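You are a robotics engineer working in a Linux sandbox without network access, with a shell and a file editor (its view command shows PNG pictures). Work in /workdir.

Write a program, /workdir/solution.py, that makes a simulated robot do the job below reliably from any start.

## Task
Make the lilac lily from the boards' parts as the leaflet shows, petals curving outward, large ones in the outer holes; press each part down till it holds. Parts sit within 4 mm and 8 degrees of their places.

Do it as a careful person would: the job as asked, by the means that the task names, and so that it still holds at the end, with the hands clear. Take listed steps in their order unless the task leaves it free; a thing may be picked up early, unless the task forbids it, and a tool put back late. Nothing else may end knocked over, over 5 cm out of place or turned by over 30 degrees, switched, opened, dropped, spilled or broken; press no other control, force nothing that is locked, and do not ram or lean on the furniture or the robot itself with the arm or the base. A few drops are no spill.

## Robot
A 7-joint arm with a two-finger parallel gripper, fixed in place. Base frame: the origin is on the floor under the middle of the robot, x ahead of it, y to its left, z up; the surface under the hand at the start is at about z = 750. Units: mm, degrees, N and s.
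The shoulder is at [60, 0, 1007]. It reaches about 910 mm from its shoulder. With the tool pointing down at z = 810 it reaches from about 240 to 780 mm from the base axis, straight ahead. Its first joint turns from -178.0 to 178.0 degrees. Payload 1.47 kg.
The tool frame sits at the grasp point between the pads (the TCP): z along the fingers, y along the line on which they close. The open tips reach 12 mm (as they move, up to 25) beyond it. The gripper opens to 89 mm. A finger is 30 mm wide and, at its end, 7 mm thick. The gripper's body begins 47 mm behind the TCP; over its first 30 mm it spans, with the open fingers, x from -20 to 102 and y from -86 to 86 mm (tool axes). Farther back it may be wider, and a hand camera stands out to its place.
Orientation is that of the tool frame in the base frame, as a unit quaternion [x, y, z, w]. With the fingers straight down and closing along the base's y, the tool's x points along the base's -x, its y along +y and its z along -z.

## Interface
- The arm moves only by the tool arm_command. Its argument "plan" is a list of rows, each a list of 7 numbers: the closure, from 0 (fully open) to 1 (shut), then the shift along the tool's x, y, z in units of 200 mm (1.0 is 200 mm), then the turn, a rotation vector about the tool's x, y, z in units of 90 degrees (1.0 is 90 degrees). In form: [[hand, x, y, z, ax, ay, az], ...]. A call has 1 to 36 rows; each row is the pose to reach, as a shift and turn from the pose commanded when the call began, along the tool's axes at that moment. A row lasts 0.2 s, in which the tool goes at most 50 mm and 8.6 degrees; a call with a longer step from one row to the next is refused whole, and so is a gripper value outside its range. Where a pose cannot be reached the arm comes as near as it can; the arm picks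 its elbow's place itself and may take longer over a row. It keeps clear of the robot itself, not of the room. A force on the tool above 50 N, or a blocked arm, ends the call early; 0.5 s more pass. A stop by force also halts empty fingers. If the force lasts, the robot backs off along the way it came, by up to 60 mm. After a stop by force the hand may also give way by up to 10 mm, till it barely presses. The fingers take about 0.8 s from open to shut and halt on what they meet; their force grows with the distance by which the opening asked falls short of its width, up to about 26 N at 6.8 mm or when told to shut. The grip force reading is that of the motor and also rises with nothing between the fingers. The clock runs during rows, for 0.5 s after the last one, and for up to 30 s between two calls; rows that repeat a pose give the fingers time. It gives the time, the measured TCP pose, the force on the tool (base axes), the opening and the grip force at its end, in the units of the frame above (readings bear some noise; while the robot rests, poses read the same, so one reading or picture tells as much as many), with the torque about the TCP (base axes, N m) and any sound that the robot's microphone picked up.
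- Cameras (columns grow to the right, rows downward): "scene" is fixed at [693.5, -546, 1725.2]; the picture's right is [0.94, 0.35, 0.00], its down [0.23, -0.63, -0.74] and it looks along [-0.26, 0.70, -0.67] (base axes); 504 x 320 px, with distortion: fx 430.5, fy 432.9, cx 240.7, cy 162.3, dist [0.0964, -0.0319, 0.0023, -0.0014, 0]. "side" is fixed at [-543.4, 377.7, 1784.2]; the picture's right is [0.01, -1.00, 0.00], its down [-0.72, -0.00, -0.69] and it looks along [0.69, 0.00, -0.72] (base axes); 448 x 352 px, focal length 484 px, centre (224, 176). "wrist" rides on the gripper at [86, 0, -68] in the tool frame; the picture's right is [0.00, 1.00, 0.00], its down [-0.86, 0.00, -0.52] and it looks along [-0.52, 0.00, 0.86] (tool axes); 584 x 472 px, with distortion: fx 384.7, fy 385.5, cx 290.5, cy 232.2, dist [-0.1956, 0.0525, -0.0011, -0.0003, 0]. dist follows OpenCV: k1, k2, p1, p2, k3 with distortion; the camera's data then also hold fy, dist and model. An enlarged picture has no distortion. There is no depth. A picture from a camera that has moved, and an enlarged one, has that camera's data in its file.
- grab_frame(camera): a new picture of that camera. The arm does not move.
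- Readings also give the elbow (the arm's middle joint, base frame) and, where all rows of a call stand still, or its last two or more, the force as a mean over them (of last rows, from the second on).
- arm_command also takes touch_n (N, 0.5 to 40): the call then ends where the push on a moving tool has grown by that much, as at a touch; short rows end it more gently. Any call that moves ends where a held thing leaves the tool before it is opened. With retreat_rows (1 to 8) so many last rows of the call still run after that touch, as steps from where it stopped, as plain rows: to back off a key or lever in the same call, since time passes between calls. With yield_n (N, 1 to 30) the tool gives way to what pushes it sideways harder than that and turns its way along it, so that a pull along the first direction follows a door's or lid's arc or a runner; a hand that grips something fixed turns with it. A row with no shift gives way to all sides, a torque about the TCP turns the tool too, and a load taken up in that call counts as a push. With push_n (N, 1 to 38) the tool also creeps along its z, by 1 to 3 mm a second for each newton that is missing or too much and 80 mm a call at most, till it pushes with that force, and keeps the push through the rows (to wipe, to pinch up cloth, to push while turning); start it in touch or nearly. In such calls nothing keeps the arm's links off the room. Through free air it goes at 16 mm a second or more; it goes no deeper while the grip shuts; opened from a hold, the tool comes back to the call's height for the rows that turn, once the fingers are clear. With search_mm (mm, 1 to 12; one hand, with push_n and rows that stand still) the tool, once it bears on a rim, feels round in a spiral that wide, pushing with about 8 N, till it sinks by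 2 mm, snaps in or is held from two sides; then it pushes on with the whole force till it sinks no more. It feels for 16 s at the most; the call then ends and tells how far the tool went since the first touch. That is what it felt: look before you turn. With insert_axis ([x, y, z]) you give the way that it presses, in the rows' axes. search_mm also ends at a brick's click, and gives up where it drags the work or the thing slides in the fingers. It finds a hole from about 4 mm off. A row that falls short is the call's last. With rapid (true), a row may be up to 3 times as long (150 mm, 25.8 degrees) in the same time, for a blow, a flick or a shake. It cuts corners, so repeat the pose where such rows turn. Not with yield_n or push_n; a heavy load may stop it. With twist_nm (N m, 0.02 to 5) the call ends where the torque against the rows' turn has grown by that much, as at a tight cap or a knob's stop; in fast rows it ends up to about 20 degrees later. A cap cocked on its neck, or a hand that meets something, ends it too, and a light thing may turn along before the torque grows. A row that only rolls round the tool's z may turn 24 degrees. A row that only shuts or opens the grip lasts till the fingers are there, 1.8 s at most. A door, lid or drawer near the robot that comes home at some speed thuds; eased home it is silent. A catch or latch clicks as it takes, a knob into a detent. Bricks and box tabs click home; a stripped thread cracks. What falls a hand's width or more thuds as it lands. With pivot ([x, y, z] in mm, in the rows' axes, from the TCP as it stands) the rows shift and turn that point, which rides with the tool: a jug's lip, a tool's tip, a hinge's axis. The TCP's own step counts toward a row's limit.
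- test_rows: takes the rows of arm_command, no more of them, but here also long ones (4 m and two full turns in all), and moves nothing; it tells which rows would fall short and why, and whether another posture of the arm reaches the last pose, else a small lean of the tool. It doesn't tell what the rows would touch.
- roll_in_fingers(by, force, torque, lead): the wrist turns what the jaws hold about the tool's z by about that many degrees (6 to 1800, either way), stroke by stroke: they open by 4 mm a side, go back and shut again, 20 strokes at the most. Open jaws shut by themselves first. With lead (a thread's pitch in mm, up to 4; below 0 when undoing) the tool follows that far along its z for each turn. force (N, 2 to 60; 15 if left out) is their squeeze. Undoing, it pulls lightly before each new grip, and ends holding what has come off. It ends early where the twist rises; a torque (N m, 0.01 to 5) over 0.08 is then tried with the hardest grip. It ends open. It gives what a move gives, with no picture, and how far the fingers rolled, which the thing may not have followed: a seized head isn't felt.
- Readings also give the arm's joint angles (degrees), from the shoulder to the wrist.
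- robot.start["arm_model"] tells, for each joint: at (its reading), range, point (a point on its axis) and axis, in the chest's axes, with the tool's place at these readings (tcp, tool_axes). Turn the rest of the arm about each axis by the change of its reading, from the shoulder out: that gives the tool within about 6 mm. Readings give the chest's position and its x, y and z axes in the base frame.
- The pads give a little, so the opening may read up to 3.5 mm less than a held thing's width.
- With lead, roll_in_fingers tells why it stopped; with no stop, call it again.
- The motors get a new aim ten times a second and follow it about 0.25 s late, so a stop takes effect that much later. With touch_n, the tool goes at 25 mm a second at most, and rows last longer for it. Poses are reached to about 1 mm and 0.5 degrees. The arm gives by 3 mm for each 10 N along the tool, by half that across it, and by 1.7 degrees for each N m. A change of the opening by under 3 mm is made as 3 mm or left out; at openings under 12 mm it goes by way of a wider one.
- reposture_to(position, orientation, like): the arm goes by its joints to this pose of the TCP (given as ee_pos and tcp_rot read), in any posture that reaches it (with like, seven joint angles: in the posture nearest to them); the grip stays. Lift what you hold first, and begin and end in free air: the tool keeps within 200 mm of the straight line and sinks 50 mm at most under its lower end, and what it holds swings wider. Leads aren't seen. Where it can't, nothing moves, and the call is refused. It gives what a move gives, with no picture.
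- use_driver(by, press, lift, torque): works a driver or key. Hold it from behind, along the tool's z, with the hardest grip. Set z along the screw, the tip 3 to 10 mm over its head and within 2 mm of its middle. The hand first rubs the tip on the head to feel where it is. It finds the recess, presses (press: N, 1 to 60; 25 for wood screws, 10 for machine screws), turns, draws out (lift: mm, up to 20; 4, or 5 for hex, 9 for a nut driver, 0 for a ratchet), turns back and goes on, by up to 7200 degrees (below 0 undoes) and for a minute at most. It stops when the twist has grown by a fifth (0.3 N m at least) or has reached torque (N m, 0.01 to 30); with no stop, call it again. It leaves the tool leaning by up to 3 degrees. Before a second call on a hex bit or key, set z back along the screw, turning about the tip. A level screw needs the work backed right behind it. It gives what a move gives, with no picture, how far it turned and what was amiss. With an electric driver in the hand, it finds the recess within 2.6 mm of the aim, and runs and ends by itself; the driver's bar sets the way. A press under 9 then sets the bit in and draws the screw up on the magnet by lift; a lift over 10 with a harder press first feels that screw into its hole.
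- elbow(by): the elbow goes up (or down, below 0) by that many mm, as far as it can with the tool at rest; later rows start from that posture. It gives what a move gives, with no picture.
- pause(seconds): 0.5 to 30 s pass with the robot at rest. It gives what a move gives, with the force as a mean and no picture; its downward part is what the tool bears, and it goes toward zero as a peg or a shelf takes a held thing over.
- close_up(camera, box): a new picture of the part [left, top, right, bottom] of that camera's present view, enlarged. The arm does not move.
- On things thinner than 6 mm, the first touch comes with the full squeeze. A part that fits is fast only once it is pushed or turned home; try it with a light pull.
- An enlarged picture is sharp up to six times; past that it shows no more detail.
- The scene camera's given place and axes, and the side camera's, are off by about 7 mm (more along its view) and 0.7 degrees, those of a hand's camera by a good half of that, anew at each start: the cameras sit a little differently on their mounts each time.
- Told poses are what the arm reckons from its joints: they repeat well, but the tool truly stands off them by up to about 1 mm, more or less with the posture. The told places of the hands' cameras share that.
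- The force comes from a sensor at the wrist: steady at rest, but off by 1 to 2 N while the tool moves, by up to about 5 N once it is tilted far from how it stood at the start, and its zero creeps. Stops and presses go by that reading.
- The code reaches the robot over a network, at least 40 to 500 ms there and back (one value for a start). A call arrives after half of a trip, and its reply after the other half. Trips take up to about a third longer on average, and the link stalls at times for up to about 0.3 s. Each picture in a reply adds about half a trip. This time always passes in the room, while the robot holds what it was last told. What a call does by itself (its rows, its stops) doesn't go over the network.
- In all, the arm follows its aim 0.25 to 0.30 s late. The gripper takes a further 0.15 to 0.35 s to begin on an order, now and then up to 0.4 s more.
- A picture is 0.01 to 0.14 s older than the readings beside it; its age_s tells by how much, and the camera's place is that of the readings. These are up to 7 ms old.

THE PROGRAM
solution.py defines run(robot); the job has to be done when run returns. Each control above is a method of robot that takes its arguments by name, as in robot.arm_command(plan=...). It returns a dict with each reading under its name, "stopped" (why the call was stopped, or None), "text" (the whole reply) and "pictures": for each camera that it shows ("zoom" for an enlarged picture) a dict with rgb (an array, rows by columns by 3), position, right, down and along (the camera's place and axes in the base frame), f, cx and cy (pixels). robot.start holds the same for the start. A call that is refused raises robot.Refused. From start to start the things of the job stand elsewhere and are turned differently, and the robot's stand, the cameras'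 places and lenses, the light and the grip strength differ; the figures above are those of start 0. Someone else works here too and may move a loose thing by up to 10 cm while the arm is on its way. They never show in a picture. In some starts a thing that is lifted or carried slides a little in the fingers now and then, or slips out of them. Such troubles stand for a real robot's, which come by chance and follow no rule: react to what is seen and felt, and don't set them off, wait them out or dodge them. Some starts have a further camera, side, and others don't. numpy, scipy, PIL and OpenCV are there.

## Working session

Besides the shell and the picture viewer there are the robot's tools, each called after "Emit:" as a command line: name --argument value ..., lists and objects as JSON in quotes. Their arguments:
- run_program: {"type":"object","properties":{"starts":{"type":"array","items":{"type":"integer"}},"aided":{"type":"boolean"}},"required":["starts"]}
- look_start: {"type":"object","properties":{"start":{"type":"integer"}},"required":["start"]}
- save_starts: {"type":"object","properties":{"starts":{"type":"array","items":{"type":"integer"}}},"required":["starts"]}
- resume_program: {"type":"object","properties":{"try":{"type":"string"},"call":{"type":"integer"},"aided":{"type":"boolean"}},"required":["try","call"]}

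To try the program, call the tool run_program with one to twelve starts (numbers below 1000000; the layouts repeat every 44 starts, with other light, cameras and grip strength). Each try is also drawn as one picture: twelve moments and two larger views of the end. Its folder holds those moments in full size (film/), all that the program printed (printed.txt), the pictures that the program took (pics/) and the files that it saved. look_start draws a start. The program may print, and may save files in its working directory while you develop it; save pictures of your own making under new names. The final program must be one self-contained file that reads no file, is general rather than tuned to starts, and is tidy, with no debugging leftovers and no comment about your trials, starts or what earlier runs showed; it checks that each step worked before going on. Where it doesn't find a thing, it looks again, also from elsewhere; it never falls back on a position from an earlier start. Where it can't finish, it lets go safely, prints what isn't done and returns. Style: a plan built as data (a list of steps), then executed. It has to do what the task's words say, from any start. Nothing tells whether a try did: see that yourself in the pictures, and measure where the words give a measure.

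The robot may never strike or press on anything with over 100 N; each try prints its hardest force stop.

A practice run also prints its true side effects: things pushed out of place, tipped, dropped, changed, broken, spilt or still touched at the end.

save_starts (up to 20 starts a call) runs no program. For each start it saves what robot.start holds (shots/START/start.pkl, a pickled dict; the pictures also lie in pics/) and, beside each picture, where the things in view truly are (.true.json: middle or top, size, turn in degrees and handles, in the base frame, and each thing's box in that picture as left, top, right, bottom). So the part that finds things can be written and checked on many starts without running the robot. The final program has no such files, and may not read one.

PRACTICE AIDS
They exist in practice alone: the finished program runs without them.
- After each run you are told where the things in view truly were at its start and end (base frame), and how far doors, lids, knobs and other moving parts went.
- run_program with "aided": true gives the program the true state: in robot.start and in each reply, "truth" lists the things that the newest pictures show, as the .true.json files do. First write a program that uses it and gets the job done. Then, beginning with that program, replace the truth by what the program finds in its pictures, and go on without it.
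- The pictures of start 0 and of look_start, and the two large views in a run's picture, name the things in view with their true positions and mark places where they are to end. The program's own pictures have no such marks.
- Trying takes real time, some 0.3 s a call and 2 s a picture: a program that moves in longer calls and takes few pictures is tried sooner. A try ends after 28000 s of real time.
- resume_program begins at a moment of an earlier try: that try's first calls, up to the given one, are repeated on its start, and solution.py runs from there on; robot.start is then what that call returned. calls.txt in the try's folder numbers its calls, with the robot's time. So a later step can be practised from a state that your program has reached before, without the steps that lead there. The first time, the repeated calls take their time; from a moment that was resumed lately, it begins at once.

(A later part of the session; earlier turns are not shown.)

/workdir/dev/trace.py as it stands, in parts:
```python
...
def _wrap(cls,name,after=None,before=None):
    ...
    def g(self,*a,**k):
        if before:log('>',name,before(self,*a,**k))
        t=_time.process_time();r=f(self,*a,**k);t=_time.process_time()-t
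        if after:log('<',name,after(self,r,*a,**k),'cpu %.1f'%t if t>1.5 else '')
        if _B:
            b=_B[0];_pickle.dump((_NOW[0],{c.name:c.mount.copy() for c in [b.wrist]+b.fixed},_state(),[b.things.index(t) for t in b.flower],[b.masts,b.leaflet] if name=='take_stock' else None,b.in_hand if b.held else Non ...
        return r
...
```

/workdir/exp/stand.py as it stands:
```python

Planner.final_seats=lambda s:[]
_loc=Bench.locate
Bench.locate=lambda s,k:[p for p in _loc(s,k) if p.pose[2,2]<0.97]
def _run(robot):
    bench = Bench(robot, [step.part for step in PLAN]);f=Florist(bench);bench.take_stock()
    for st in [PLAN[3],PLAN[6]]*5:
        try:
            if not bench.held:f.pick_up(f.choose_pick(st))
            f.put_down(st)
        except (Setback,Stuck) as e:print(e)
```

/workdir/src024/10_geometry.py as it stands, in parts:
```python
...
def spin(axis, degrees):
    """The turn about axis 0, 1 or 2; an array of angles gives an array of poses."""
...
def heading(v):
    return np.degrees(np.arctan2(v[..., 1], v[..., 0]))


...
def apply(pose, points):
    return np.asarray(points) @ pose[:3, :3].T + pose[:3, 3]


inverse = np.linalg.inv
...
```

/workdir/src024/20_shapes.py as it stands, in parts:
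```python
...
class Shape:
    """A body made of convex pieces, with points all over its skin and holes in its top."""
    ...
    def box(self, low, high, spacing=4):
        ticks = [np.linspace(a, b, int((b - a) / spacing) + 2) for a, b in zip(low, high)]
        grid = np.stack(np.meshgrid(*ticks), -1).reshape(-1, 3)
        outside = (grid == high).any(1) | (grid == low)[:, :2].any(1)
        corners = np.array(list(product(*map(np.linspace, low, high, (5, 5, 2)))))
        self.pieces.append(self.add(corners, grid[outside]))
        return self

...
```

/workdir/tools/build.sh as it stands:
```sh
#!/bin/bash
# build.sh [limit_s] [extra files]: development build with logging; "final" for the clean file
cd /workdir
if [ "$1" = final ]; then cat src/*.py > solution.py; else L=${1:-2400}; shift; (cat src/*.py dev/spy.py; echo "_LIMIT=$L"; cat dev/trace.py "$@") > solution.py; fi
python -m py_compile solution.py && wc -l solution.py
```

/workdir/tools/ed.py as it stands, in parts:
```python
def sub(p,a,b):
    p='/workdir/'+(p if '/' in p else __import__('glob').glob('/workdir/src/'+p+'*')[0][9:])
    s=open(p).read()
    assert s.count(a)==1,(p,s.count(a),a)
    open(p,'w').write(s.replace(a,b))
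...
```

```bash
cd /workdir && cat tools/ov.py tools/lg.py dev/replay.py tools/ed.py dev/plantest.py; ls runs | tail -20; df -h . | tail -1
```

```text
# ov.py cols scale run:calls ...  -> pictures with the model outlines as believed just after each
exec(open('/workdir/dev/off.py').read())
K={k.name:k for k in (HOLDER,PETAL_BOARD,STEM_BOARD,*GRIP_MAKERS)}
def states(run):
    f=open(path(run)+'/states.pkl','rb');o=[]
    while True:
        try:o.append(pickle.load(f))
        except Exception:return o
def things(st):
    o=[]
    for n,p,pi,sc in st[2]:t=Thing(K[n],p);t.tool,t.scale=pi,sc;o.append(t)
    return o
class Replay:
    def __init__(s,R,i):s.start=R[0][2];s.r=R[i][2]
    def close_up(s,**k):return s.r
def state_at(R,S,i):
    while i+1<len(R) and R[i+1][0]=='close_up':i+=1
    return ([s for s in S if s[0]==i][-1:] or [s for s in S if s[0]<i][-1:] or S[:1])[0]
def view_at(R,S,i,mounts=None):
    arm=Arm(Replay(R,i));arm.read(next(R[j][2] for j in range(i,-1,-1) if 'gripper_width' in R[j][2]),np.eye(4))
    c=Camera(arm,R[i][1]['camera']);c.mount=(mounts or state_at(R,S,i)[1])[c.name];p=R[i][2]['pictures']['zoom'];P=camera_pose(p)
    d=P[:3,:3]@unit(np.r_[(np.array(p['rgb'].shape[1::-1])/2-[p['cx'],p['cy']])/p['f'],1]);L=S[0][4][1]
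    spot=P[:3,3]+d*min(1900 if c.fixed else 450,(790-P[2,3])/min(d[2],-.01))
    v=c.view(spot[None],np.c_[L,np.full(len(L),12)]);v.arm=arm;return v
if __name__=='__main__':
  ims=[]
  for a in sys.argv[3:]:
    run,c=a.split(':');R=replies(run);S=states(run)
    for i in [i for p in c.split(',') for i in range(int(p.split('-')[0]),int(p.split('-')[-1])+1)]:
        if i<len(R) and R[i][0]=='close_up':
            v=view_at(R,S,i);im=overlay(v,things(state_at(R,S,i)))
            cv2.drawContours(im,cv2.findContours(v.hidden,cv2.RETR_LIST,cv2.CHAIN_APPROX_NONE)[0],-1,(0,160,255),1)
            ims.append((f'{run} {i}',im))
  sheet(ims,cols=int(sys.argv[1]),sc=float(sys.argv[2]))
# lg.py RUN from to [v]: compact log
import sys,re,glob
a,b=int(sys.argv[2]),int(sys.argv[3]);v=len(sys.argv)>4;n=0
for l in open(sorted(glob.glob(f'/workdir/runs/{sys.argv[1]}'))[-1]+'/log.txt'):
    m=re.match(r' *(\d+) +[\d.]+ (.*)',l)
    if not m:continue
    n=int(m[1]);t=re.sub(r' +',' ',m[2]).replace('[ ','[').replace(' ]',']').strip()
    if not a<=n<=b:continue
    t=re.sub(r'stopped in row \d+: the force on the tool changed.*','TOUCH',t);t=re.sub(r'stopped in row \d+: the held thing.*','LEFT',t)
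    if t.startswith('. swing') and re.search(r'off \d$',t) and not v:continue
    if t.startswith('. rows'):
        F=[abs(float(x)) for x in re.search(r'F \[(.*?)\]',t)[1].split()]
        if not(v or max(F)>2.5 or 'push_n' in t or re.search('[a-zA-Z]{4}',t.split(' w ')[1])):continue
        t=t.replace("'",'').replace('. rows ','r').replace(' {}','')
    elif not v:
        if re.match(r'fit (line_up|find_parts|find_again) 0.[5-9]|fit inspect 0.\d\d \[|< lower True|< look_again|fit pick_up 0.[7-9]',t):continue
        if t.startswith('< check_hold') and max(abs(float(x)) for x in re.search(r'\[(.*?)\]',t)[1].split())<5:continue
        t=re.sub(r'@\[.*?\]','',t) if 'choose' not in t else re.sub(r' err\[.*?yaw \S+','',t)
    t=re.sub(r'(\d)\.0?([ \]])',r'\1\2',t).replace('sc 1.00 ','').replace(' petal','').replace('fit fit_','').replace('-0 ','0 ')
    t=re.sub(r'(\d\d)\.\d',r'\1',t) if 'choose' in t or 'line_up' in t else t
    print(n,t[:170])
# replay.py RUN : runs the dev build against recorded replies, in runs/rep_<start>
import sys,os,runpy;sys.path.insert(0,'/workdir/tools')
from rp import *
R=replies(sys.argv[1])
class Done(BaseException):pass
class Robot:
    class Refused(Exception):pass
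    start=R[0][2];n=0
    def __getattr__(s,name):
        def call(**kw):
            s.n+=1
            if s.n>=len(R) or R[s.n][0]!=name:raise Done()
            return R[s.n][2]
        return call
d='/workdir/runs/rep_'+sys.argv[1].split('start')[-1];os.makedirs(d,exist_ok=True);os.chdir(d)
try:runpy.run_path('/workdir/solution.py')['run'](Robot())
except Done:pass
def sub(p,a,b):
    p='/workdir/'+(p if '/' in p else __import__('glob').glob('/workdir/src/'+p+'*')[0][9:])
    s=open(p).read()
    assert s.count(a)==1,(p,s.count(a),a)
    open(p,'w').write(s.replace(a,b))
def cut(p,a,b,new):
    "replace from marker a up to (not including) marker b (None: the end)"
    p='/workdir/'+(p if '/' in p else __import__('glob').glob('/workdir/src/'+p+'*')[0][9:])
    s=open(p).read()
    assert s.count(a)==1,(p,s.count(a),a)
    i=s.index(a);j=len(s) if b is None else s.index(b,i+1)
    open(p,'w').write(s[:i]+new+s[j:])
exec(open('/workdir/dev/off.py').read())
class A:joints=np.array([30,0,0,90,0,90,0.])
def load(s):
    m,l,T=pickle.load(open(f'/workdir/dev/scene{s}.pkl','rb'));K={k.name:k for k in (HOLDER,PETAL_BOARD,STEM_BOARD,*GRIP_MAKERS)}
    b=Bench.__new__(Bench);b.arm=A();b.things=[Thing(K[n],p) for n,p in T];b.flower=[b.things[2]];b.held=None
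    if not any(t.kind is STAMENS for t in b.things):b.things.append(Thing(STAMENS,b.things[1].pose@shift([70,-40,8])))
    b.obstacles=[apply(l@spin(0,-30),Shape().box((-152,-5,0),(152,10,420),12).skin)];return b
if __name__=='__main__':
  for s in sys.argv[1:]:
    b=load(s);print('==',s,'holder at %.0f'%length(b.flower[0].pose[:2,3]))
    for step in PLAN:
        out=step.part.name[:5]
        for it in range(4):
            t0=time.time();P=[Planner(b,step,p) for p in b.loose_parts() if p.kind is step.part];pk=None
            for lists in zip(*(p.destinations(p.part.pose[2,:3]) for p in P)):
                r=[(p.best_pick(S,p.part),p,S) for p,S in zip(P,lists) if S];r=[x for x in r if x[0]]
                if r:pk,p,S=min(r,key=lambda x:x[0].cost);break
            if not pk:out+=' | FAIL %s %.1fs'%([np.round(p.part.pose[2,:3],2).tolist() for p in P],time.time()-t0);break
            pl=p.best_placing(S,pk.grip,pk.posture);tool,w=pick_pose(pk.part,pk.grip);t2=pl.seat.pose@pk.grip.hold
            out+=' | %s c%.0f g%.0f w%.0f tilt %.0f>%.0f room %.0f,%.0f %.1fs'%('HOME' if pl.seat.final else pl.seat.base.kind.name[:4] if pl.seat.depth else 'rail%s%.0f'%(pl.seat.spot[:2],heading(pl.seat.rest.turn[:3,0])) if pl.seat.rest else 'rest%d'%pl.seat.spot[2],pk.cost,pk.grip.cost,pk.grip.width,between(tool[:3,2],-Z),between(t2[:3,2],-Z),p.space.hand_gap(tool,w+8),p.space.hand_room(t2,pk.grip.width+8),time.time()-t0)
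            pk.part.pose=(pl.seat.rest or pl.seat).pose
            if not pl.seat.depth and not pl.seat.rest and pk.part.kind in BLADES:
                u=np.array([.9,-.26,.34] if pk.part.kind is LARGE else [.84,-.5,.22])*[np.sign(pk.part.pose[2,0]+1e-6),1,1];pk.part.pose=about(pk.part.middle,aligning(pk.part.pose[:3,:3]@u,Z))@pk.part.pose;pk.part.pose[2,3]+=TABLE-pk.part.skin[:,2].min()
            b.arm.joints=pl.posture
            if pl.seat.final:b.flower.append(pk.part);break
        if 'FAIL' in out or step.part in BLADES or time.time()-t0>3:print(out,flush=True)
019_start10
019_start23
019_start24
020_start0
020_start10
020_start23
020_start24
021_start0
021_start13
021_start17
021_start23
022_start0
023_start0
023_start23
024_start0
024_start13
024_start17
024_start23
rep_0
rep_23
/dev/vda        252G  3.6G   78G   5% /
```

```bash
cd /workdir && PYTHONPATH=tools python - <<'E'
from ed import *
sub('dev/trace.py',"b.in_hand if b.held else None","inverse(b.held.tool)@b.held.pose if b.held else None")
sub('dev/plantest.py',"b.obstacles=[apply(l@spin(0,-30),Shape().box((-152,-5,0),(152,10,420),12).skin)]","b.masts=np.zeros((0,3));b.leaflet=apply(l@spin(0,-30),Shape().box((-152,-5,0),(152,10,420),12).skin)")
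sub('dev/plantest.py',"'rail%s%.0f'%(pl.seat.spot[:2],heading(pl.seat.rest.turn[:3,0])) if pl.seat.rest else ","")
sub('dev/plantest.py',"(pl.seat.rest or pl.seat).pose","pl.seat.pose")
sub('dev/plantest.py'," and not pl.seat.rest","")
E
tools/build.sh 600 && OMP_NUM_THREADS=1 timeout 500 python dev/replay.py 024_start17; tail -5 runs/rep_17/log.txt | cut -c1-200
```

```text
1889 solution.py
 101  142.1   . rows 8 {'touch_n': 4} [451.1 -33.7 960.6] F [0.2 0.5 0.2] w 45.90 28.10   
 104  142.1     fit fit_in_hand 0.78 sc 0.99 calyx@[451.2 -32.9 919.6] err[ 0.2 -0.3 -0.4] tilt 1/1 yaw 4/-117
 104  142.1 < check_hold [-0.1 -0.1 -0.8  0.9 -0.8 -0.2] 
 104  142.1     fit line_up 0.85 [-0.3 -0.3  0.   0.   0.   0. ] sc 1.00 stem@[451.  -34.6 769.2] err[-0.2 -0.4 -0.8] tilt 0/0 yaw -86/-81
 105  143.7   . rows 9 {'touch_n': 4} [451.  -34.4 955.1] F [ 0.1  0.3 -0.3] w 45.90 27.60   
```

```bash
cd /workdir && cat dev/off.py; OMP_NUM_THREADS=1 timeout 550 python dev/plantest.py 0 17 2>&1 | cut -c1-220
```

```text
import sys,glob,time;sys.path.insert(0,'/workdir/tools')
from rp import *
for f in sorted(glob.glob('/workdir/src/*.py')):exec(compile(open(f).read(),f,'exec'))
np.set_printoptions(precision=1,suppress=True,linewidth=200)
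NAME={'holder':'stem holder','petal board':'petal board','stem board':'stem board','stem':'taped lily','leaf pair':'leaf pair','calyx':'calyx','large petal':'large lily','small petal':'small lily','stamen bunch':'lily stamen'}
def truths(R):
    T={}
    for n,kw,r in R:
        for t in r.get('truth') or []:T[t['name'],tuple(t['centre'])]=t
    return list(T.values())
def centre(th):
    c=th.kind.shape.corners;m=(c.min(0)+c.max(0))/2
    if th.kind.freedom is FLAT:m[2]=c[:,2].max()/2
    return apply(th.pose,m)
def err(th,T):
    c=centre(th);t=[t for t in T if NAME[th.kind.name] in t['name']]
    if not t:return np.full(4,np.nan)
    t=min(t,key=lambda t:length(c-t['centre']));return np.r_[c-t['centre'],between(th.pose[:3,2],Z)-t['tilt']]
def overlay(v,things):
    im=v.rgb.clip(0,255).astype(np.uint8).copy()
    for t in things:
        cv2.drawContours(im,cv2.findContours(v.silhouette(t),cv2.RETR_LIST,cv2.CHAIN_APPROX_NONE)[0],-1,(255,0,0),1)
        for p in v.project(apply(t.placing,t.kind.shape.holes))[0]:cv2.circle(im,tuple(np.round(p).astype(int).clip(-999,999)),1,(255,255,0),-1)
    return im
== 0 holder at 527
large | peta c48 g11 w11 tilt 32>62 room 5,11 1.3s | HOME c11 g0 w37 tilt 0>0 room 20,20 0.1s
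large | peta c57 g11 w11 tilt 38>63 room 5,12 0.8s | HOME c19 g0 w37 tilt 0>0 room 20,20 0.2s
large | stem c96 g32 w6 tilt 25>59 room 2,4 0.5s | HOME c17 g0 w37 tilt 0>0 room 20,20 0.1s
small | peta c53 g16 w9 tilt 26>61 room 11,15 1.1s | HOME c49 g10 w27 tilt 30>30 room 20,2 0.7s
small | peta c50 g16 w9 tilt 26>61 room 5,5 0.4s | HOME c60 g10 w27 tilt 30>30 room 20,2 0.6s
small | peta c57 g16 w9 tilt 27>61 room 20,17 0.2s | HOME c66 g21 w27 tilt 15>15 room 20,2 0.5s
== 17 holder at 452
large | HOME c14 g0 w37 tilt 3>0 room 20,20 0.1s
large | peta c56 g2 w13 tilt 22>65 room 20,11 0.6s | HOME c32 g0 w37 tilt 15>15 room 20,17 0.1s
large | peta c58 g20 w7 tilt 23>60 room 2,13 0.4s | HOME c14 g0 w37 tilt 0>0 room 20,20 0.1s
small | peta c58 g16 w9 tilt 23>61 room 10,5 0.9s | HOME c51 g17 w27 tilt 15>15 room 20,2 1.0s
small | peta c60 g16 w9 tilt 19>61 room 5,5 0.7s | HOME c58 g30 w27 tilt 0>0 room 20,2 1.0s
small | peta c118 g20 w8 tilt 9>79 room 3,8 0.4s | HOME c66 g10 w27 tilt 30>30 room 20,2 0.5s
```

```bash
cd /workdir && tools/build.sh 420 exp/stand.py
```

```text
1900 solution.py
```

Emit:
run_program --starts '[0,23,17,13]' --aided true

```text
start 0: the program ran to its end; ended at 374 s after 314 calls; force stops 0; side effects: none; picture: runs/025_start0/film.png
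truly, at the start (base frame, mm): iron stem holder middle [392.0, 353.0, 775.0], turned 10.0 degrees; green leaf pair middle [661.0, 179.0, 770.0], turned -79.0 degrees; large lily petal middle [148.0, 611.0, 763.0], turned -64.0 degrees; large lily petal middle [79.0, 557.0, 759.0], turned 66.0 degrees; large lily petal middle [300.0, 513.0, 758.0], turned -118.0 degrees; small lily petal middle [158.0, 395.0, 753.0], turned -142.0 degrees; small lily petal middle [200.0, 594.0, 761.0], turned -110.0 degrees; small lily petal middle [109.0, 461.0, 755.0], turned 50.0 degrees; taped lily stem middle [545.0, 290.0, 828.0], turned -52.0 degrees; green lily calyx middle [444.0, 171.0, 769.0], turned 51.0 degrees; white lily stamen bunch middle [584.0, 122.0, 811.0], turned -52.0 degrees; petal board middle [187.0, 521.0, 763.0], turned -42.0 degrees; stem board middle [572.0, 201.0, 768.0], turned -52.0 degrees; lily leaflet middle [526.0, 679.0, 926.0], turned -44.0 degrees
truly, at the end (base frame, mm): iron stem holder middle [392.0, 353.0, 775.0], turned 10.0 degrees; green leaf pair middle [661.0, 179.0, 770.0], turned -79.0 degrees; large lily petal middle [158.0, 602.0, 758.0], turned -52.0 degrees; large lily petal middle [188.0, 422.0, 794.0], turned 118.0 degrees; large lily petal middle [148.0, 520.0, 794.0], turned 22.0 degrees; small lily petal middle [101.0, 626.0, 770.0], turned -24.0 degrees; small lily petal middle [277.0, 465.0, 786.0], turned 15.0 degrees; small lily petal middle [90.0, 559.0, 776.0], turned -76.0 degrees; taped lily stem middle [545.0, 290.0, 828.0], turned -52.0 degrees; green lily calyx middle [444.0, 171.0, 769.0], turned 51.0 degrees; white lily stamen bunch middle [584.0, 122.0, 811.0], turned -52.0 degrees; petal board middle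 [190.0, 522.0, 763.0], turned -40.0 degrees; green floral tape roll middle [116.0, 817.0, 756.0], turned -45.0 degrees; lily leaflet middle [526.0, 679.0, 926.0], turned -44.0 degrees
truly, parts that move: glue gun trigger turns from 0 (shut) to 22 (open) degrees: -0 at the start, -0 to -0 on the way, -0 at the end
81 108s it is not in the fingers
137 169s it is not in the fingers
202 241s it sits askew in the fingers
218 263s it is not in the fingers
239 294s it is not in the fingers
311 374s it is not in the fingers

start 23: the program ran to its end; ended at 417 s after 345 calls; force stops 0; side effects: lily small is still touched; picture: runs/025_start23/film.png
truly, at the start (base frame, mm): iron stem holder middle [429.0, -143.0, 775.0], turned 35.0 degrees; green leaf pair middle [463.0, -503.0, 760.0], turned -9.0 degrees; large lily petal middle [233.0, 183.0, 757.0], turned 167.0 degrees; large lily petal middle [424.0, 194.0, 763.0], turned -1.0 degrees; large lily petal middle [414.0, 31.0, 760.0], turned 29.0 degrees; small lily petal middle [260.0, 285.0, 753.0], turned -151.0 degrees; small lily petal middle [391.0, 64.0, 778.0], turned -99.0 degrees; small lily petal middle [267.0, 25.0, 759.0], turned -94.0 degrees; taped lily stem middle [422.0, -279.0, 828.0], turned -83.0 degrees; green lily calyx middle [291.0, -334.0, 769.0], turned -81.0 degrees; white lily stamen bunch middle [367.0, -443.0, 811.0], turned -83.0 degrees; petal board middle [365.0, 118.0, 763.0], turned -86.0 degrees; lily leaflet middle [705.0, -2.0, 926.0], turned -88.0 degrees; stem board middle [399.0, -369.0, 768.0], turned -83.0 degrees
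truly, at the end (base frame, mm): iron stem holder middle [429.0, -143.0, 775.0], turned 35.0 degrees; green leaf pair middle [463.0, -503.0, 760.0], turned -9.0 degrees; large lily petal middle [463.0, 188.0, 777.0], turned -49.0 degrees; large lily petal middle [402.0, 214.0, 787.0], turned 10.0 degrees; large lily petal middle [407.0, 116.0, 794.0], turned -81.0 degrees; small lily petal middle [562.0, -210.0, 818.0], turned 20.0 degrees; small lily petal middle [394.0, 26.0, 802.0], turned -122.0 degrees; small lily petal middle [392.0, 206.0, 784.0], turned 0.0 degrees; taped lily stem middle [422.0, -279.0, 828.0], turned -83.0 degrees; green lily calyx middle [291.0, -334.0, 769.0], turned -81.0 degrees; white lily stamen bunch middle [367.0, -443.0, 811.0], turned -83.0 degrees; stem board middle [399.0, -369.0, 768.0], turned -83.0 degrees; lilac pipe cleaner middle [762.0, -214.0, 778.0]; lilac pipe cleaner middle [762.0, -211.0, 768.0]; green pipe cleaner middle [726.0, -382.0, 753.0]; lilac pipe cleaner middle [770.0, -236.0, 775.0]
truly, parts that move: glue gun switch turns from -12 (shut) to 12 (open) degrees: 12 at the start, 12 to 12 on the way, 12 at the end
62 88s it is not in the fingers
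128 169s it is not in the fingers
159 209s it is not in the fingers
209 275s it is not in the fingers
267 338s it is not in the fingers
332 417s it sits askew in the fingers

start 17: the program ran to its end; ended at 415 s after 337 calls; force stops 0; side effects: none; picture: runs/025_start17/film.png
truly, at the start (base frame, mm): iron stem holder middle [451.0, -34.0, 775.0], turned -10.0 degrees; green leaf pair middle [472.0, -472.0, 770.0], turned -175.0 degrees; large lily petal middle [433.0, 265.0, 796.0], turned -90.0 degrees; large lily petal middle [446.0, 192.0, 765.0], turned -171.0 degrees; large lily petal middle [327.0, 344.0, 757.0], turned 125.0 degrees; small lily petal middle [458.0, 336.0, 753.0], turned -73.0 degrees; small lily petal middle [465.0, 94.0, 757.0], turned 66.0 degrees; small lily petal middle [320.0, 87.0, 753.0], turned -119.0 degrees; taped lily stem middle [457.0, -266.0, 828.0], turned -92.0 degrees; green lily calyx middle [380.0, -237.0, 777.0], turned -90.0 degrees; white lily stamen bunch middle [378.0, -419.0, 811.0], turned -92.0 degrees; petal board middle [385.0, 190.0, 763.0], turned -90.0 degrees; green floral tape roll middle [560.0, 445.0, 756.0], turned -90.0 degrees; spare glue stick middle [525.0, 570.0, 753.0], turned -86.0 degrees; pliers middle [598.0, 548.0, 758.0], turned -80.0 degrees
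truly, at the end (base frame, mm): iron stem holder middle [451.0, -34.0, 775.0], turned -10.0 degrees; green leaf pair middle [472.0, -472.0, 770.0], turned -175.0 degrees; large lily petal middle [448.0, 257.0, 796.0], turned -92.0 degrees; large lily petal middle [359.0, 220.0, 794.0], turned -9.0 degrees; large lily petal middle [360.0, 295.0, 794.0], turned -8.0 degrees; small lily petal middle [554.0, 55.0, 753.0], turned -9.0 degrees; small lily petal middle [408.0, 75.0, 782.0], turned 2.0 degrees; small lily petal middle [327.0, 84.0, 753.0], turned -121.0 degrees; taped lily stem middle [457.0, -266.0, 828.0], turned -92.0 degrees; green lily calyx middle [380.0, -237.0, 777.0], turned -90.0 degrees; white lily stamen bunch middle [378.0, -419.0, 811.0], turned -92.0 degrees; petal board middle [397.0, 184.0, 763.0], turned -92.0 degrees; lily leaflet middle [752.0, 45.0, 926.0], turned -89.0 degrees; stem board middle [420.0, -351.0, 768.0], turned -92.0 degrees; lilac pipe cleaner middle [812.0, -164.0, 778.0]; lilac pipe cleaner middle [811.0, -148.0, 759.0]
132 173s it is not in the fingers
144 186s it was not where it had been seen
262 328s it is not in the fingers

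start 13: the program ran to its end; ended at 250 s after 221 calls; force stops 0; side effects: none; picture: runs/025_start13/film.png
truly, at the start (base frame, mm): iron stem holder middle [533.0, 323.0, 775.0], turned -33.0 degrees; green leaf pair middle [696.0, 111.0, 770.0], turned 78.0 degrees; large lily petal middle [211.0, 475.0, 774.0], turned 123.0 degrees; large lily petal middle [281.0, 467.0, 796.0], turned -46.0 degrees; large lily petal middle [340.0, 433.0, 765.0], turned -116.0 degrees; small lily petal middle [134.0, 447.0, 763.0], turned -103.0 degrees; small lily petal middle [382.0, 351.0, 753.0], turned -39.0 degrees; small lily petal middle [268.0, 328.0, 757.0], turned -127.0 degrees; taped lily stem middle [612.0, 134.0, 828.0], turned -40.0 degrees; green lily calyx middle [512.0, 118.0, 773.0], turned -132.0 degrees; white lily stamen bunch middle [683.0, -24.0, 811.0], turned -40.0 degrees; stem board middle [656.0, 52.0, 768.0], turned -40.0 degrees
truly, at the end (base frame, mm): iron stem holder middle [533.0, 323.0, 775.0], turned -33.0 degrees; green leaf pair middle [696.0, 111.0, 770.0], turned 78.0 degrees; large lily petal middle [154.0, 427.0, 794.0], turned 169.0 degrees; large lily petal middle [280.0, 472.0, 796.0], turned -47.0 degrees; large lily petal middle [197.0, 536.0, 796.0], turned 13.0 degrees; small lily petal middle [197.0, 346.0, 768.0], turned 46.0 degrees; small lily petal middle [248.0, 347.0, 802.0], turned 112.0 degrees; small lily petal middle [333.0, 403.0, 776.0], turned -157.0 degrees; taped lily stem middle [612.0, 134.0, 828.0], turned -40.0 degrees; green lily calyx middle [512.0, 118.0, 773.0], turned -132.0 degrees; white lily stamen bunch middle [683.0, -24.0, 811.0], turned -40.0 degrees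; petal board middle [245.0, 439.0, 763.0], turned -46.0 degrees; green floral tape roll middle [222.0, 711.0, 756.0], turned -45.0 degrees
truly, parts that move: glue gun switch turns from -12 (shut) to 12 (open) degrees: 12 at the start, 12 to 12 on the way, 12 at the end
99 118s it is not in the fingers
179 204s no large petal could be found
215 250s it is not in the fingers
215 250s no large petal could be found
215 250s no small petal could be gripped
215 250s no large petal could be found
215 250s no small petal could be gripped
```

```bash
cd /workdir; python tools/lg.py 025_start0 20 215 v | grep -v 'swing\|find_parts\|find_again\|look_again' | cut -c1-150
```

```text
26 < take_stock [array([-0.1, -3.5, -3.5, 0.5, -0.1, 0.3]), array([-5.5, 4.1, -6.5, -0.1, 0.3, -0.1]), array([-4 , 4.5, 4.4, 0.4, 0.1, 0.3])]
26 < choose_pick large@[125 538 761] err[0.1 0.5 1.3] tilt 70/70 yaw 66/66 cost 48/11 up [-82 -44 34] hold [-19 22 64] z [87 -13 -47] w 11 open 30 til
30 fit pick_up 0.80 [-0.1 0.4 -0.7 0.3 -0.3 0] large@[125.1 538.9 760.8] err[0 1 0.5] tilt 70/70 yaw 65/66
31 r1 [35.1 585 852.6] F [0.6 0.3 1] w 30.50 0.10
32 r2 [52.7 581.3 822.2] F [0.2 -0.2 0.9] w 30.50 0.10
33 r9 {touch_n: 5} [70.5 577.6 792.5] F [0.3 0.1 1] w 30.50 0.00
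34 r1 [69.3 579.3 795.7] F [-0.3 1.9 4.5] w 10.80 13.00
35 r6 [70.3 574.9 848.7] F [0.7 -0.1 0.5] w 6.00 15.60
38 in_hand 0.73 sc 0.48 large@[121.8 531.6 837.9] err[-0.8 2 -1.5] tilt 96/98 yaw 5/-10
38 < check_hold [-3.7 -2.9 1.5 -11.7 7 -2.9]
40 > line_up board [330 130 1] final=False up [-82 -45 34] yaw 106
41 r5 {touch_n: 4} [518.7 395.4 803.8] F [1.1 0.2 0.4] w 5.50 15.40
44 in_hand 0.80 sc 0.51 large@[557.1 353.1 765.6] err[-0.4 1.4 1.9] tilt 64/65 yaw 71/71
44 < check_hold [-0.7 -3.4 -0.8 -14.2 2.6 -6.5]
45 r4 {touch_n: 4} [518.8 394.8 795.2] F [1.1 0.3 0.2] w 5.50 15.30
45 < lower True h 0.7
46 r1 [518.7 395.2 795.4] F [0.9 0.3 0.3] w 36.00 0.10
47 r6 [486.6 378.2 854.6] F [1.1 0.1 0.2] w 36.00 0.10
48 r1 [486.7 378.4 854.7] F [0.9 0.3 0.3] w 88.80 0.10
51 fit inspect 0.00 [0 0 0 0 0 0] board@[186.6 521.6 750.5] err[-1.4 4.6 0.5] tilt 0/0 yaw -42/-41
51 fit inspect 0.86 large@[556.6 353 754.4] err[0.3 0.9 1.2] tilt 71/71 yaw 58/61
51 < inspect False [-0.4 13.5 -8.6 17.9 8.3 4.4] up [-90.1 -28 33.2]
51 < choose_pick small@[147 434 753] err[-0.1 0 0.6] tilt 79/79 yaw 51/50 cost 50/16 up [89 -39 18] hold [22 7.3 73] z [-87 3.5 -49] w 9.1 open 28 til
55 fit pick_up 0.85 [0.2 -0.1 -0.1 0.3 -0.1 0.1] small@[148 434.9 753.6] err[0.1 -0.1 0.6] tilt 79/79 yaw 51/50
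56 r1 [61.5 487 848.7] F [-0.1 0 1.1] w 27.60 0.00
57 r2 [72.5 476.7 817.3] F [-0.3 -0.1 1.1] w 28.10 0.20
58 r9 {touch_n: 5} [84.6 466.2 785] F [-0.3 -0.5 1] w 27.60 0.00
59 r1 [83.3 466 786.6] F [-1.3 -1.1 3.7] w 7.70 12.70
60 r7 [84 465.8 846] F [-0.1 -0.1 0.9] w 5.30 8.70
63 in_hand 0.74 sc 0.49 small@[152.3 439.6 820] err[-0.4 -0.2 -1.8] tilt 87/88 yaw 69/59
63 < check_hold [-1 1 2.4 4.8 2.7 -2.1]
64 > line_up board [-75 -45 9.5] final=False up [0 0 100] yaw 0
65 r1 [124.2 527.1 879.1] F [-1.1 -0.9 0.1] w 5.30 8.60
66 r1 [124.2 527.1 879.1] F [-1.1 -1 0] w 6.00 0.10
67 r3 [124.2 527.1 879.1] F [-1 -0.9 0.2] w 6.00 0.10
70 in_hand 0.06 sc 0.99 small@[83.1 558.4 804] err[-10 7.8 -4.2] tilt 20/4 yaw -55/-54
71 r1 [124.2 527.1 879.1] F [-1.3 -0.7 0.2] w 33.10 0.00
72 r3 [144.8 508.6 891.5] F [-1.1 -0.9 0] w 33.10 0.00
74 r1 [160 465 957.9] F [-0.1 0 -0.1] w 88.80 0.10
81 PRINT it is not in the fingers
81 < choose_pick large@[556 353 754] err[0.3 0.9 1.2] tilt 71/71 yaw 58/61 cost 47/2 up [-90 -28 33] hold [-14 21 62] z [89 -18 -41] w 12 open 35 tilt
85 fit pick_up 0.94 [0.1 0.4 -1.3 -0.9 1.8 0.3] large@[556.6 353.4 752.8] err[0.2 1.2 0.3] tilt 71/71 yaw 60/61
86 r1 [502.8 423.9 849.4] F [-0.1 0.1 0.9] w 35.50 0.00
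87 r2 [514.6 416.1 815.7] F [0 0 0.7] w 35.50 0.10
88 r9 {touch_n: 5} [525.7 407.3 783.4] F [-0.2 0 1.1] w 35.50 0.00
89 r1 [525.9 408.2 785] F [-0.8 -1.1 4.3] w 8.40 12.40
90 r6 [525.5 407.9 843] F [0 0 0.7] w 6.70 7.70
93 in_hand 0.73 sc 0.58 large@[556.8 352.8 821.9] err[0.3 0.6 -1.4] tilt 86/88 yaw 98/128
93 < check_hold [-0.9 -1.9 1.8 -6.9 0 -4.6]
94 > line_up board [270 130 12] final=False up [-91 -24 32] yaw 110
95 r5 {touch_n: 4} [479.9 444 804.9] F [0.5 0 0.7] w 6.70 7.70
98 in_hand 0.79 sc 0.57 large@[507.2 392.5 772.6] err[-0.2 0.4 0.9] tilt 71/71 yaw 74/69
98 < check_hold [-0.1 -2.7 1.3 -10.8 -1 -5.3]
99 r4 {touch_n: 4} [479.8 443.6 794.4] F [0.6 0.1 0.7] w 6.70 7.40
99 < lower True h 0.7
100 r1 [479.8 443.6 794.4] F [0.6 0 0.6] w 37.20 0.10
101 r5 [458.6 442.4 839.8] F [0.6 0.4 0.5] w 37.20 0.10
102 r1 [458.7 442.6 840] F [0.5 0.1 0.5] w 88.30 0.00
105 fit inspect 0.21 [-0.1 -0.1 0 0 0 -0.2] board@[187.6 518.4 750.1] err[-0.4 1.4 0.1] tilt 0/0 yaw -41/-41
105 fit inspect 0.91 large@[508.1 395.4 754.3] err[0 0.6 1] tilt 71/71 yaw 51/54
105 < inspect False [7.3 10.1 -5.5 14.2 4.3 -6] up [-91 -26.5 31.8]
105 < choose_pick small@[155 608 762] err[-0.2 1.4 2.6] tilt 79/78 yaw -108/-109 cost 53/16 up [-86 -45 19] hold [-22 3.8 67] z [87 8.2 -48] w 8.7 ope
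109 fit pick_up 0.91 [-0.1 -1.2 1 -1.8 1.2 0.2] small@[154.8 606.6 763.3] err[-0.4 0 3.3] tilt 78/78 yaw -109/-109
110 r1 [237.4 565.6 858.6] F [-0.7 -0.2 -0.1] w 21.10 0.00
111 r2 [224.7 568.6 827.3] F [-0.6 -0.1 0.4] w 21.10 0.00
112 r9 {touch_n: 5} [210.3 574 795.2] F [-0.6 -0.2 0] w 21.10 0.10
113 r1 [211 574.1 797.2] F [-1 -0.4 2.9] w 6.50 16.20
114 r7 [210.7 573.3 855.6] F [-0.6 -0.2 -0.2] w 4.30 15.30
117 in_hand 0.69 sc 0.49 small@[156.5 609.8 828.4] err[-2 -2.8 1] tilt 85/85 yaw -116/-105
117 < check_hold [-0.3 -1.9 0.8 -1.9 0.9 3.3]
121 > line_up board [75 15 9.5] final=False up [0 0 100] yaw 40
122 r1 [230.5 486.4 872.7] F [0.9 -0.5 1.9] w 7.90 0.10
123 r3 [230.5 486.4 872.7] F [0.9 -0.6 1.9] w 7.90 0.00
126 in_hand 0.03 small@[207.7 471.7 818.4] err[-12.8 -9.8 -3.5] tilt 43/2 yaw -30/8
127 r1 [230.5 486.4 872.7] F [0.8 -0.5 2.1] w 32.90 0.00
128 r4 [194.6 484.1 891.1] F [1 -0.5 2] w 32.90 0.00
130 r1 [168.9 450.4 957.8] F [0 0.2 0] w 88.80 0.10
137 PRINT it is not in the fingers
137 < choose_pick large@[508 395 754] err[0 0.6 1] tilt 71/71 yaw 51/54 cost 46/2 up [-91 -26 31] hold [-14 21 62] z [89 -18 -41] w 12 open 35 tilt 23
141 fit pick_up 0.94 [0 0.2 -0.8 0.3 0.7 -0] large@[507.9 395.6 752.8] err[-0.1 0.8 0.2] tilt 71/71 yaw 53/54
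142 r1 [463.6 472.4 848.5] F [-0.2 -0.2 0.9] w 34.80 0.10
143 r2 [474.1 462.9 816.1] F [-0.2 0 0.9] w 34.80 0.10
144 r9 {touch_n: 5} [483.9 453.8 783.4] F [-0.2 -0.3 1] w 34.80 0.10
145 r1 [483.9 453.6 784.2] F [-0.7 -0.3 3.6] w 7.90 14.00
146 r6 [483.3 453.9 842.9] F [-0.3 0.1 0.7] w 6.70 7.70
149 in_hand 0.76 sc 0.58 large@[505.1 393.6 819.1] err[-0.6 1.5 -1] tilt 84/85 yaw 118/136
149 < check_hold [1.6 -2.6 2.2 -8.7 -4 -2]
153 > line_up board [75 -45 9.5] final=False up [0 0 100] yaw 160
154 r1 [202.1 408.9 868.1] F [0.6 -0.6 0.6] w 5.50 25.00
155 r1 [202.1 408.9 868.1] F [0.7 -0.4 0.5] w 9.60 15.50
156 r3 [202.1 408.9 868.1] F [0.7 -0.3 0.3] w 7.70 9.80
157 r1 [202.2 408.9 868.1] F [0.7 -0.5 0.3] w 5.50 20.80
158 r1 [202.1 408.9 868.1] F [0.5 -0.5 0.3] w 8.90 1.50
159 r3 [202.2 408.9 868.1] F [0.6 -0.3 0.2] w 8.90 2.40
162 in_hand 0.64 sc 0.84 large@[212.2 439.4 804] err[-0.2 1.3 2] tilt 4/4 yaw 122/124
162 < check_hold [3.8 -3.4 6.1 -10.1 -7.7 0.3]
163 r4 {touch_n: 4} [201.2 406.2 848.8] F [0.8 -0.3 0.2] w 8.90 1.80
166 in_hand 0.62 sc 0.83 large@[211.4 432.4 783.1] err[-1.4 0.6 2.1] tilt 5/5 yaw 121/121
166 < check_hold [3 -3.6 6.7 -12 -8.2 -0.5]
166 fit line_up 0.65 [-0.3 -0.2 0.4 0 0 -0.1] board@[187 517 750] err[-0.3 0.7 0.7] tilt 0/0 yaw -41/-41
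167 r1 [201.2 405.8 842.6] F [0.5 -0.4 0.5] w 8.90 2.50
168 r9 {touch_n: 3} [201.6 405.9 828.6] F [0.8 -0.3 0.3] w 8.90 1.70
168 < lower True h 6.7
171 in_hand 0.52 sc 0.84 large@[211.9 432.9 763.2] err[-0.7 1.2 1.4] tilt 5/6 yaw 120/120
171 < check_hold [3.2 -3.8 6.7 -12.2 -8.2 -0.4]
171 < insert [-0.1 0 6.5]
172 r2 {touch_n: 4} [201.5 405.9 825.2] F [0.6 -0.3 0.1] w 8.90 1.70
172 < lower True h 3.0
173 r1 [201.3 405.9 825.9] F [0.6 -0.2 0.5] w 36.70 0.10
174 r5 [204.9 359.5 844.5] F [0.7 -0.5 0] w 36.70 0.10
175 r1 [204.8 359.2 844.2] F [0.7 -0.4 0.2] w 88.80 0.10
178 fit inspect 0.46 [0.1 0 0.2 0 0 -0] board@[187.8 517.6 750.9] err[-0.3 0.7 0.9] tilt 0/0 yaw -41/-41
178 fit inspect 0.62 large@[216.4 435.3 760.5] err[-0.6 0.3 1.2] tilt 6/5 yaw 120/120
180 < inspect False [0 -1.6 0 -6.2 0.3 1.3] up [-0.6 -10.8 99.4] cpu 3.0
180 < choose_pick small@[129 432 752] err[-0.3 -0.1 1.4] tilt 77/78 yaw -141/-142 cost 56/6 up [-83 -50 21] hold [-17 10 69] z [90 -9.7 -42] w 9.1 ope
184 fit pick_up 0.82 [-0.4 -0.5 0.8 0.5 0.3 0.2] small@[129.4 432.1 754.3] err[-0.7 -0.5 2.3] tilt 78/78 yaw -142/-142
185 r1 [184 347.3 843.1] F [-0.2 0.1 -0.3] w 32.90 0.00
186 r2 [172.7 357.6 812.5] F [-0.1 0 -0.4] w 32.90 0.10
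187 r9 {touch_n: 5} [160.8 369.4 781.4] F [0 0.1 -0.2] w 32.90 0.10
188 r1 [161.8 369.4 781.6] F [-0.3 0 0] w 6.50 13.70
189 r7 [161.2 369.4 841.4] F [0 0.1 -0.5] w 5.30 11.90
192 in_hand 0.66 sc 0.49 small@[131.3 434 824.9] err[-1.3 -1.4 0.9] tilt 89/89 yaw -159/-143
192 < check_hold [2.5 -1.9 0 -3 -1.4 2.8]
193 ! refused reposture_to it found no way there; nothing moved [79.1 15.2 -0.1 121.2 -107 10.7 0.9] from [49.9 8.7 3.2 121.1 -144.4 -51.5 75.8]
194 ! refused reposture_to it found no way there; nothing moved [79.1 15.2 -0.1 121.2 -107 10.7 0.9] from [65.9 12 0 121.2 -125 -20.6 37.7]
195 r5 [146.3 585.2 890] F [1.1 0.6 -0.3] w 5.30 12.10
195 ! refused reposture_to it found no way there; nothing moved [108.3 21.7 -3.4 121.3 -69.6 73 -74] from [127.9 28.5 -51.5 108.9 -147.6 -8 58.1]
197 > line_up board [0 -45 9.5] final=False up [0 0 100] yaw 60
198 r1 [138.1 490.1 876.8] F [1.2 -0.4 1.9] w 8.40 18.50
199 r3 [138.1 490.1 876.8] F [1.1 -0.5 2] w 15.10 0.80 LEFT
202 in_hand 0.00 sc 0.95 small@[158.3 483.4 806.9] err[-2 -0.4 9] tilt 0/10 yaw 19/20
202 PRINT it sits askew in the fingers
206 > line_up board [210 130 12] final=False up [-83 -50 20] yaw 140
207 r4 {touch_n: 4} [415.7 469.1 798.5] F [1.6 0.2 0.1] w 6.70 0.20
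208 r1 [415.6 469 798.6] F [1.3 0.2 0.1] w 32.90 0.00
209 r5 [397.1 442 836.3] F [1.4 0.2 0.1] w 32.90 0.10
211 r1 [487.3 468.5 957.6] F [-0.1 0.4 -0.2] w 88.30 0.00
```

```bash
cd /workdir && for s in 23 17 13; do echo == $s; python tools/lg.py 025_start$s 20 400 v | awk '/> line_up.*up \[0 0 100\]/{p=1} /< inspect|PRINT/{print;p=0} p' | grep -v 'swing\|find_parts\|find_again\|look_again\|fit inspect\|fit line_up\|< lower\|w 88\|w 3[0-9]\.' | sed -E 's/r([0-9]+) (\{[^}]*\} )?\[[^]]*\] F \[[^]]*\]/r\1/; s/@\[[^]]*\]//' | cut -c1-110; done
```

```text
== 23
42 > line_up board [-75 15 9.5] final=False up [0 0 100] yaw 60
43 r1 w 6.10 11.10
44 r1 w 10.80 0.10
45 r3 w 8.00 5.20
46 r1 w 6.80 13.00
47 r1 w 8.00 0.20
48 r3 w 8.00 0.10
51 in_hand 0.10 sc 0.97 large err[-2.7 -2.1 -6.8] tilt 6/2 yaw -27/-23
62 PRINT it is not in the fingers
78 > line_up board [75 15 9.5] final=False up [0 0 100] yaw -40
79 r5 w 12.30 28.30
82 in_hand 0.83 sc 0.48 small err[-1.1 1.3 -0] tilt 3/3 yaw -125/-121
82 < check_hold [-1.6 -1.7 -0.5 -6.9 0.1 -1]
83 r1 w 12.30 28.30
84 r9 w 12.30 27.60
87 in_hand 0.68 sc 0.48 small err[-0.7 0.2 -0.1] tilt 3/3 yaw -124/-122
87 < check_hold [-1.1 -2.7 0 -8.4 0.1 -1.8]
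87 < insert [0.1 0.3 6.8]
88 r3 w 12.30 27.90
94 < inspect True [0.3 -0.5 -0.8 -2.5 0.3 5] up [-0.8 -4.3 99.9]
112 > line_up board [-75 15 9.5] final=False up [0 0 100] yaw 20
113 r1 w 8.00 0.10
114 r3 w 8.00 0.10
117 in_hand 0.03 large err[1.1 2.7 1.5] tilt 5/4 yaw -67/-62
128 PRINT it is not in the fingers
142 > line_up board [-75 -45 9.5] final=False up [0 0 100] yaw 60
143 r1 w 4.80 9.90
144 r1 w 6.10 0.00
145 r3 w 6.10 0.00
148 in_hand 0.00 small err[0.7 0.1 -0.7] tilt 0/3 yaw -26/-20
159 PRINT it is not in the fingers
177 < inspect False [-7.3 12.4 -8.1 11 11.4 -2.2] up [-91.2 -24.7 32.7]
192 > line_up board [-75 15 9.5] final=False up [0 0 100] yaw 60
193 r1 w 5.50 10.30
194 r1 w 6.10 0.10
195 r3 w 6.10 0.10
198 in_hand 0.03 small err[-3.2 1 -2] tilt 6/2 yaw -27/-24
209 PRINT it is not in the fingers
234 < inspect False [9.3 10.2 -5.3 12.7 3.5 -4.5] up [-91.1 -25 32.7]
250 > line_up board [-75 15 9.5] final=False up [0 0 100] yaw 60
251 r1 w 4.80 26.60
252 r1 w 6.10 0.10
253 r3 w 6.10 0.10
256 in_hand 0.03 sc 0.99 small err[-3.2 5.7 -2.8] tilt 5/7 yaw -27/-28
267 PRINT it is not in the fingers
283 > line_up board [0 15 9.5] final=False up [0 0 100] yaw 0
284 r1 w 10.40 10.70
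285 r3 w 9.10 6.50
286 r1 w 7.20 15.80
287 r1 w 9.10 1.00
288 r3 w 9.10 1.50
291 in_hand 0.78 sc 0.87 large err[-1.3 0.1 0.7] tilt 2/2 yaw -79/-79
291 < check_hold [5.4 -3.7 4.3 -12.6 -5.8 -1]
292 r5 w 9.10 1.80
295 in_hand 0.86 sc 0.85 large err[-1 0.1 0.7] tilt 4/4 yaw -84/-84
295 < check_hold [5.6 -3.7 4.3 -11.9 -6.2 -1.3]
296 r1 w 9.10 0.90
297 r9 w 9.10 1.50
300 in_hand 0.71 sc 0.88 large err[-2.2 0 0.5] tilt 5/5 yaw -84/-84
300 < check_hold [5.9 -4.1 4.7 -11.4 -6.3 -0.8]
300 < insert [0.3 -0.6 6.7]
301 r2 w 9.10 1.70
307 < inspect True [0.3 -1.5 1.3 -7.8 0.5 3.3] up [-1.3 -13.5 99.1]
332 PRINT it sits askew in the fingers
== 17
49 > line_up board [-75 -45 9.5] final=False up [0 0 100] yaw 80
50 r1 w 5.10 26.40
51 r1 w 9.20 17.30
52 r3 w 7.10 11.20
53 r1 w 6.50 10.30
54 r1 w 9.90 0.30
55 r3 w 10.50 0.40
58 in_hand 0.87 sc 0.95 large err[-0.1 -1 0.1] tilt 1/1 yaw -4/-4
58 < check_hold [0.6 -3.1 8.1 -12.6 -7.7 -1.1]
59 r5 w 10.50 1.10
62 in_hand 0.90 sc 0.97 large err[0 -0.7 0.3] tilt 1/1 yaw -10/-10
62 < check_hold [0.6 -3.1 8 -12.7 -7.6 -1.1]
63 r1 w 10.50 0.40
64 r9 w 10.50 0.80
67 in_hand 0.79 sc 0.97 large err[-0.3 -0.5 0.5] tilt 1/1 yaw -9/-10
67 < check_hold [0.4 -3.4 8.3 -13.1 -7.7 -1.6]
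67 < insert [0.3 -0.8 7.4]
68 r2 w 10.50 0.90
74 < inspect True [0.8 -0.9 -0.3 -6.2 1 0.8] up [-1.9 -10.7 99.4]
100 < inspect False [-6 9.1 -1.3 6.5 11.5 -1.2] up [-83.2 -51.5 20.7]
114 > line_up board [0 -45 9.5] final=False up [0 0 100] yaw -160
115 r1 w 5.10 26.30
116 r1 w 6.80 0.10
117 r3 w 6.80 0.10
120 in_hand 0.06 large err[2.5 5.2 -5.8] tilt 3/10 yaw 110/113
132 PRINT it is not in the fingers
144 PRINT it was not where it had been seen
172 < inspect False [14.5 -1 8.4 -6.3 -20.5 -8.1] up [-67.5 -54.9 49.3]
196 < inspect False [4.1 17.4 -2.8 11.9 7.7 -3.7] up [-83.2 -51.3 21]
229 < inspect False [7.9 9.3 -3.7 10.4 4.6 -5.3] up [-91.3 -27.5 30.1]
244 > line_up board [75 15 9.5] final=False up [0 0 100] yaw 60
245 r1 w 4.80 11.60
246 r1 w 7.10 0.10
247 r3 w 7.10 0.10
250 in_hand 0.07 sc 0.98 small err[1.2 -7.2 -11.3] tilt 5/2 yaw -30/-23
262 PRINT it is not in the fingers
277 > line_up board [0 -45 9.5] final=False up [0 0 100] yaw 80
278 r1 w 6.10 11.10
279 r1 w 9.50 7.70
280 r3 w 8.50 5.70
281 r1 w 6.50 17.20
282 r1 w 8.50 1.40
283 r3 w 8.80 1.40
286 in_hand 0.91 sc 0.86 large err[0.4 -0.7 1.1] tilt 2/2 yaw -1/-1
286 < check_hold [3.7 -4.8 4.7 -16.4 -10.6 -3.8]
287 r4 w 8.80 1.10
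290 in_hand 0.91 sc 0.89 large err[0 -1.5 1.1] tilt 4/5 yaw -12/-11
290 < check_hold [3.1 -4.5 4.4 -16.7 -10.6 -4.5]
291 r1 w 8.80 1.60
292 r9 w 8.80 1.70
295 in_hand 0.80 sc 0.86 large err[0.3 -1.1 1.1] tilt 4/4 yaw -12/-12
295 < check_hold [3.5 -4.8 4.8 -17.2 -10.7 -4.3]
295 < insert [0.2 -0.1 7.3]
296 r2 w 8.80 1.60
302 < inspect True [0.1 -1.5 0.1 -6.1 0.9 2.6] up [-1.8 -10.6 99.4]
336 < inspect False [6.8 6.7 -3.5 9.8 4.4 -4] up [-81.4 -53.3 22.9]
== 13
41 > line_up board [-75 15 9.5] final=False up [0 0 100] yaw 60
42 r1 w 6.10 9.40
43 r1 w 9.10 8.90
44 r3 w 8.00 5.40
45 r1 w 6.70 10.70
46 r1 w 8.00 16.80
47 r3 w 6.40 12.60
48 r1 w 11.20 0.00
49 r3 w 10.90 0.00
52 in_hand 0.75 large err[-2.6 -0.7 2.6] tilt 7/9 yaw 28/34
52 < check_hold [6.4 -3.7 3.1 -22.9 -10.4 0.5]
53 r4 w 10.90 0.10
56 in_hand 0.81 sc 0.99 large err[-1.5 -0.3 2] tilt 2/3 yaw 16/19
56 < check_hold [7.5 -4 5.4 -24.2 -12.9 0.8]
57 r1 w 10.90 0.00
58 r9 w 10.90 0.10
61 in_hand 0.79 large err[-1.7 0 2.3] tilt 4/5 yaw 15/17
61 < check_hold [11 -3.9 8.8 -26.3 -13.9 2.9]
61 < insert [0.3 0.2 3.1]
62 r1 w 10.90 0.30
68 < inspect True [-0.2 -2.1 1.1 -3.8 0.3 -0.9] up [-0.5 -6.7 99.8]
83 > line_up board [0 -45 9.5] final=False up [0 0 100] yaw 40
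84 r1 w 8.00 0.00
85 r3 w 8.00 0.10
88 in_hand 0.02 small err[2.1 -2.1 0.3] tilt 1/2 yaw -5/3
99 PRINT it is not in the fingers
113 > line_up board [-75 -45 9.5] final=False up [0 0 100] yaw -140
114 r1 w 6.40 9.10
115 r1 w 9.90 12.20
116 r3 w 8.00 6.30
117 r1 w 7.20 13.10
118 r1 w 10.40 4.70
119 r3 w 9.60 2.50
122 in_hand 0.87 sc 0.84 large err[-1.5 0.6 0.5] tilt 3/3 yaw 169/169
122 < check_hold [1.2 3.3 -2.3 18 5.1 5.5]
123 r5 w 9.10 2.10
126 in_hand 0.87 sc 0.83 large err[-0.8 -0.1 0.2] tilt 5/5 yaw 174/174
126 < check_hold [1.1 3.5 -2.2 18.1 5.2 5.8]
127 r1 w 9.10 2.00
128 r9 w 8.80 1.70
131 in_hand 0.80 sc 0.85 large err[-1.6 0.8 0.4] tilt 6/6 yaw 173/172
131 < check_hold [1.5 4.1 -2.5 19.2 4.5 5.8]
131 < insert [-0.4 -0.9 7.2]
132 r2 w 9.10 2.10
138 < inspect True [-0.9 -0.9 0.9 -6.4 0.6 -2.4] up [-0.8 -11.1 99.4]
158 > line_up board [75 -45 9.5] final=False up [0 0 100] yaw 160
159 r1 w 8.00 0.40
160 r3 w 8.30 1.10
163 in_hand 0.48 sc 0.96 small err[0.3 0.3 0.8] tilt 11/18 yaw 119/122
163 < check_hold [9 -2.5 7.5 -19.1 -4.8 5.9]
164 r4 w 8.30 0.70
167 in_hand 0.83 sc 0.94 small err[-0.9 0.8 0.7] tilt 6/8 yaw 116/116
167 < check_hold [10.4 -3.6 10.1 -22.5 -6.2 9.9]
168 r1 w 8.30 0.80
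169 r9 w 8.30 0.50
172 in_hand 0.72 sc 0.94 small err[-0.3 0.7 1.4] tilt 2/2 yaw 114/114
172 < check_hold [9.5 -4.7 10.1 -22.8 -5.2 9]
172 < insert [1.4 -0.7 8.3]
173 r2 w 8.30 0.00
179 < inspect True [-0.9 -1.7 0.6 -6 0.7 -0.7] up [-1.1 -10.5 99.4]
179 PRINT no large could be found
197 > line_up board [75 15 9.5] final=False up [0 0 100] yaw 180
198 r1 w 4.50 26.20
199 r1 w 6.10 0.20
200 r3 w 6.10 0.00
203 in_hand 0.05 small err[-4.9 4.2 0.7] tilt 5/8 yaw 136/142
215 PRINT it is not in the fingers
215 PRINT no large could be found
215 PRINT no small could be gripped
215 PRINT no large could be found
215 PRINT no small could be gripped
```

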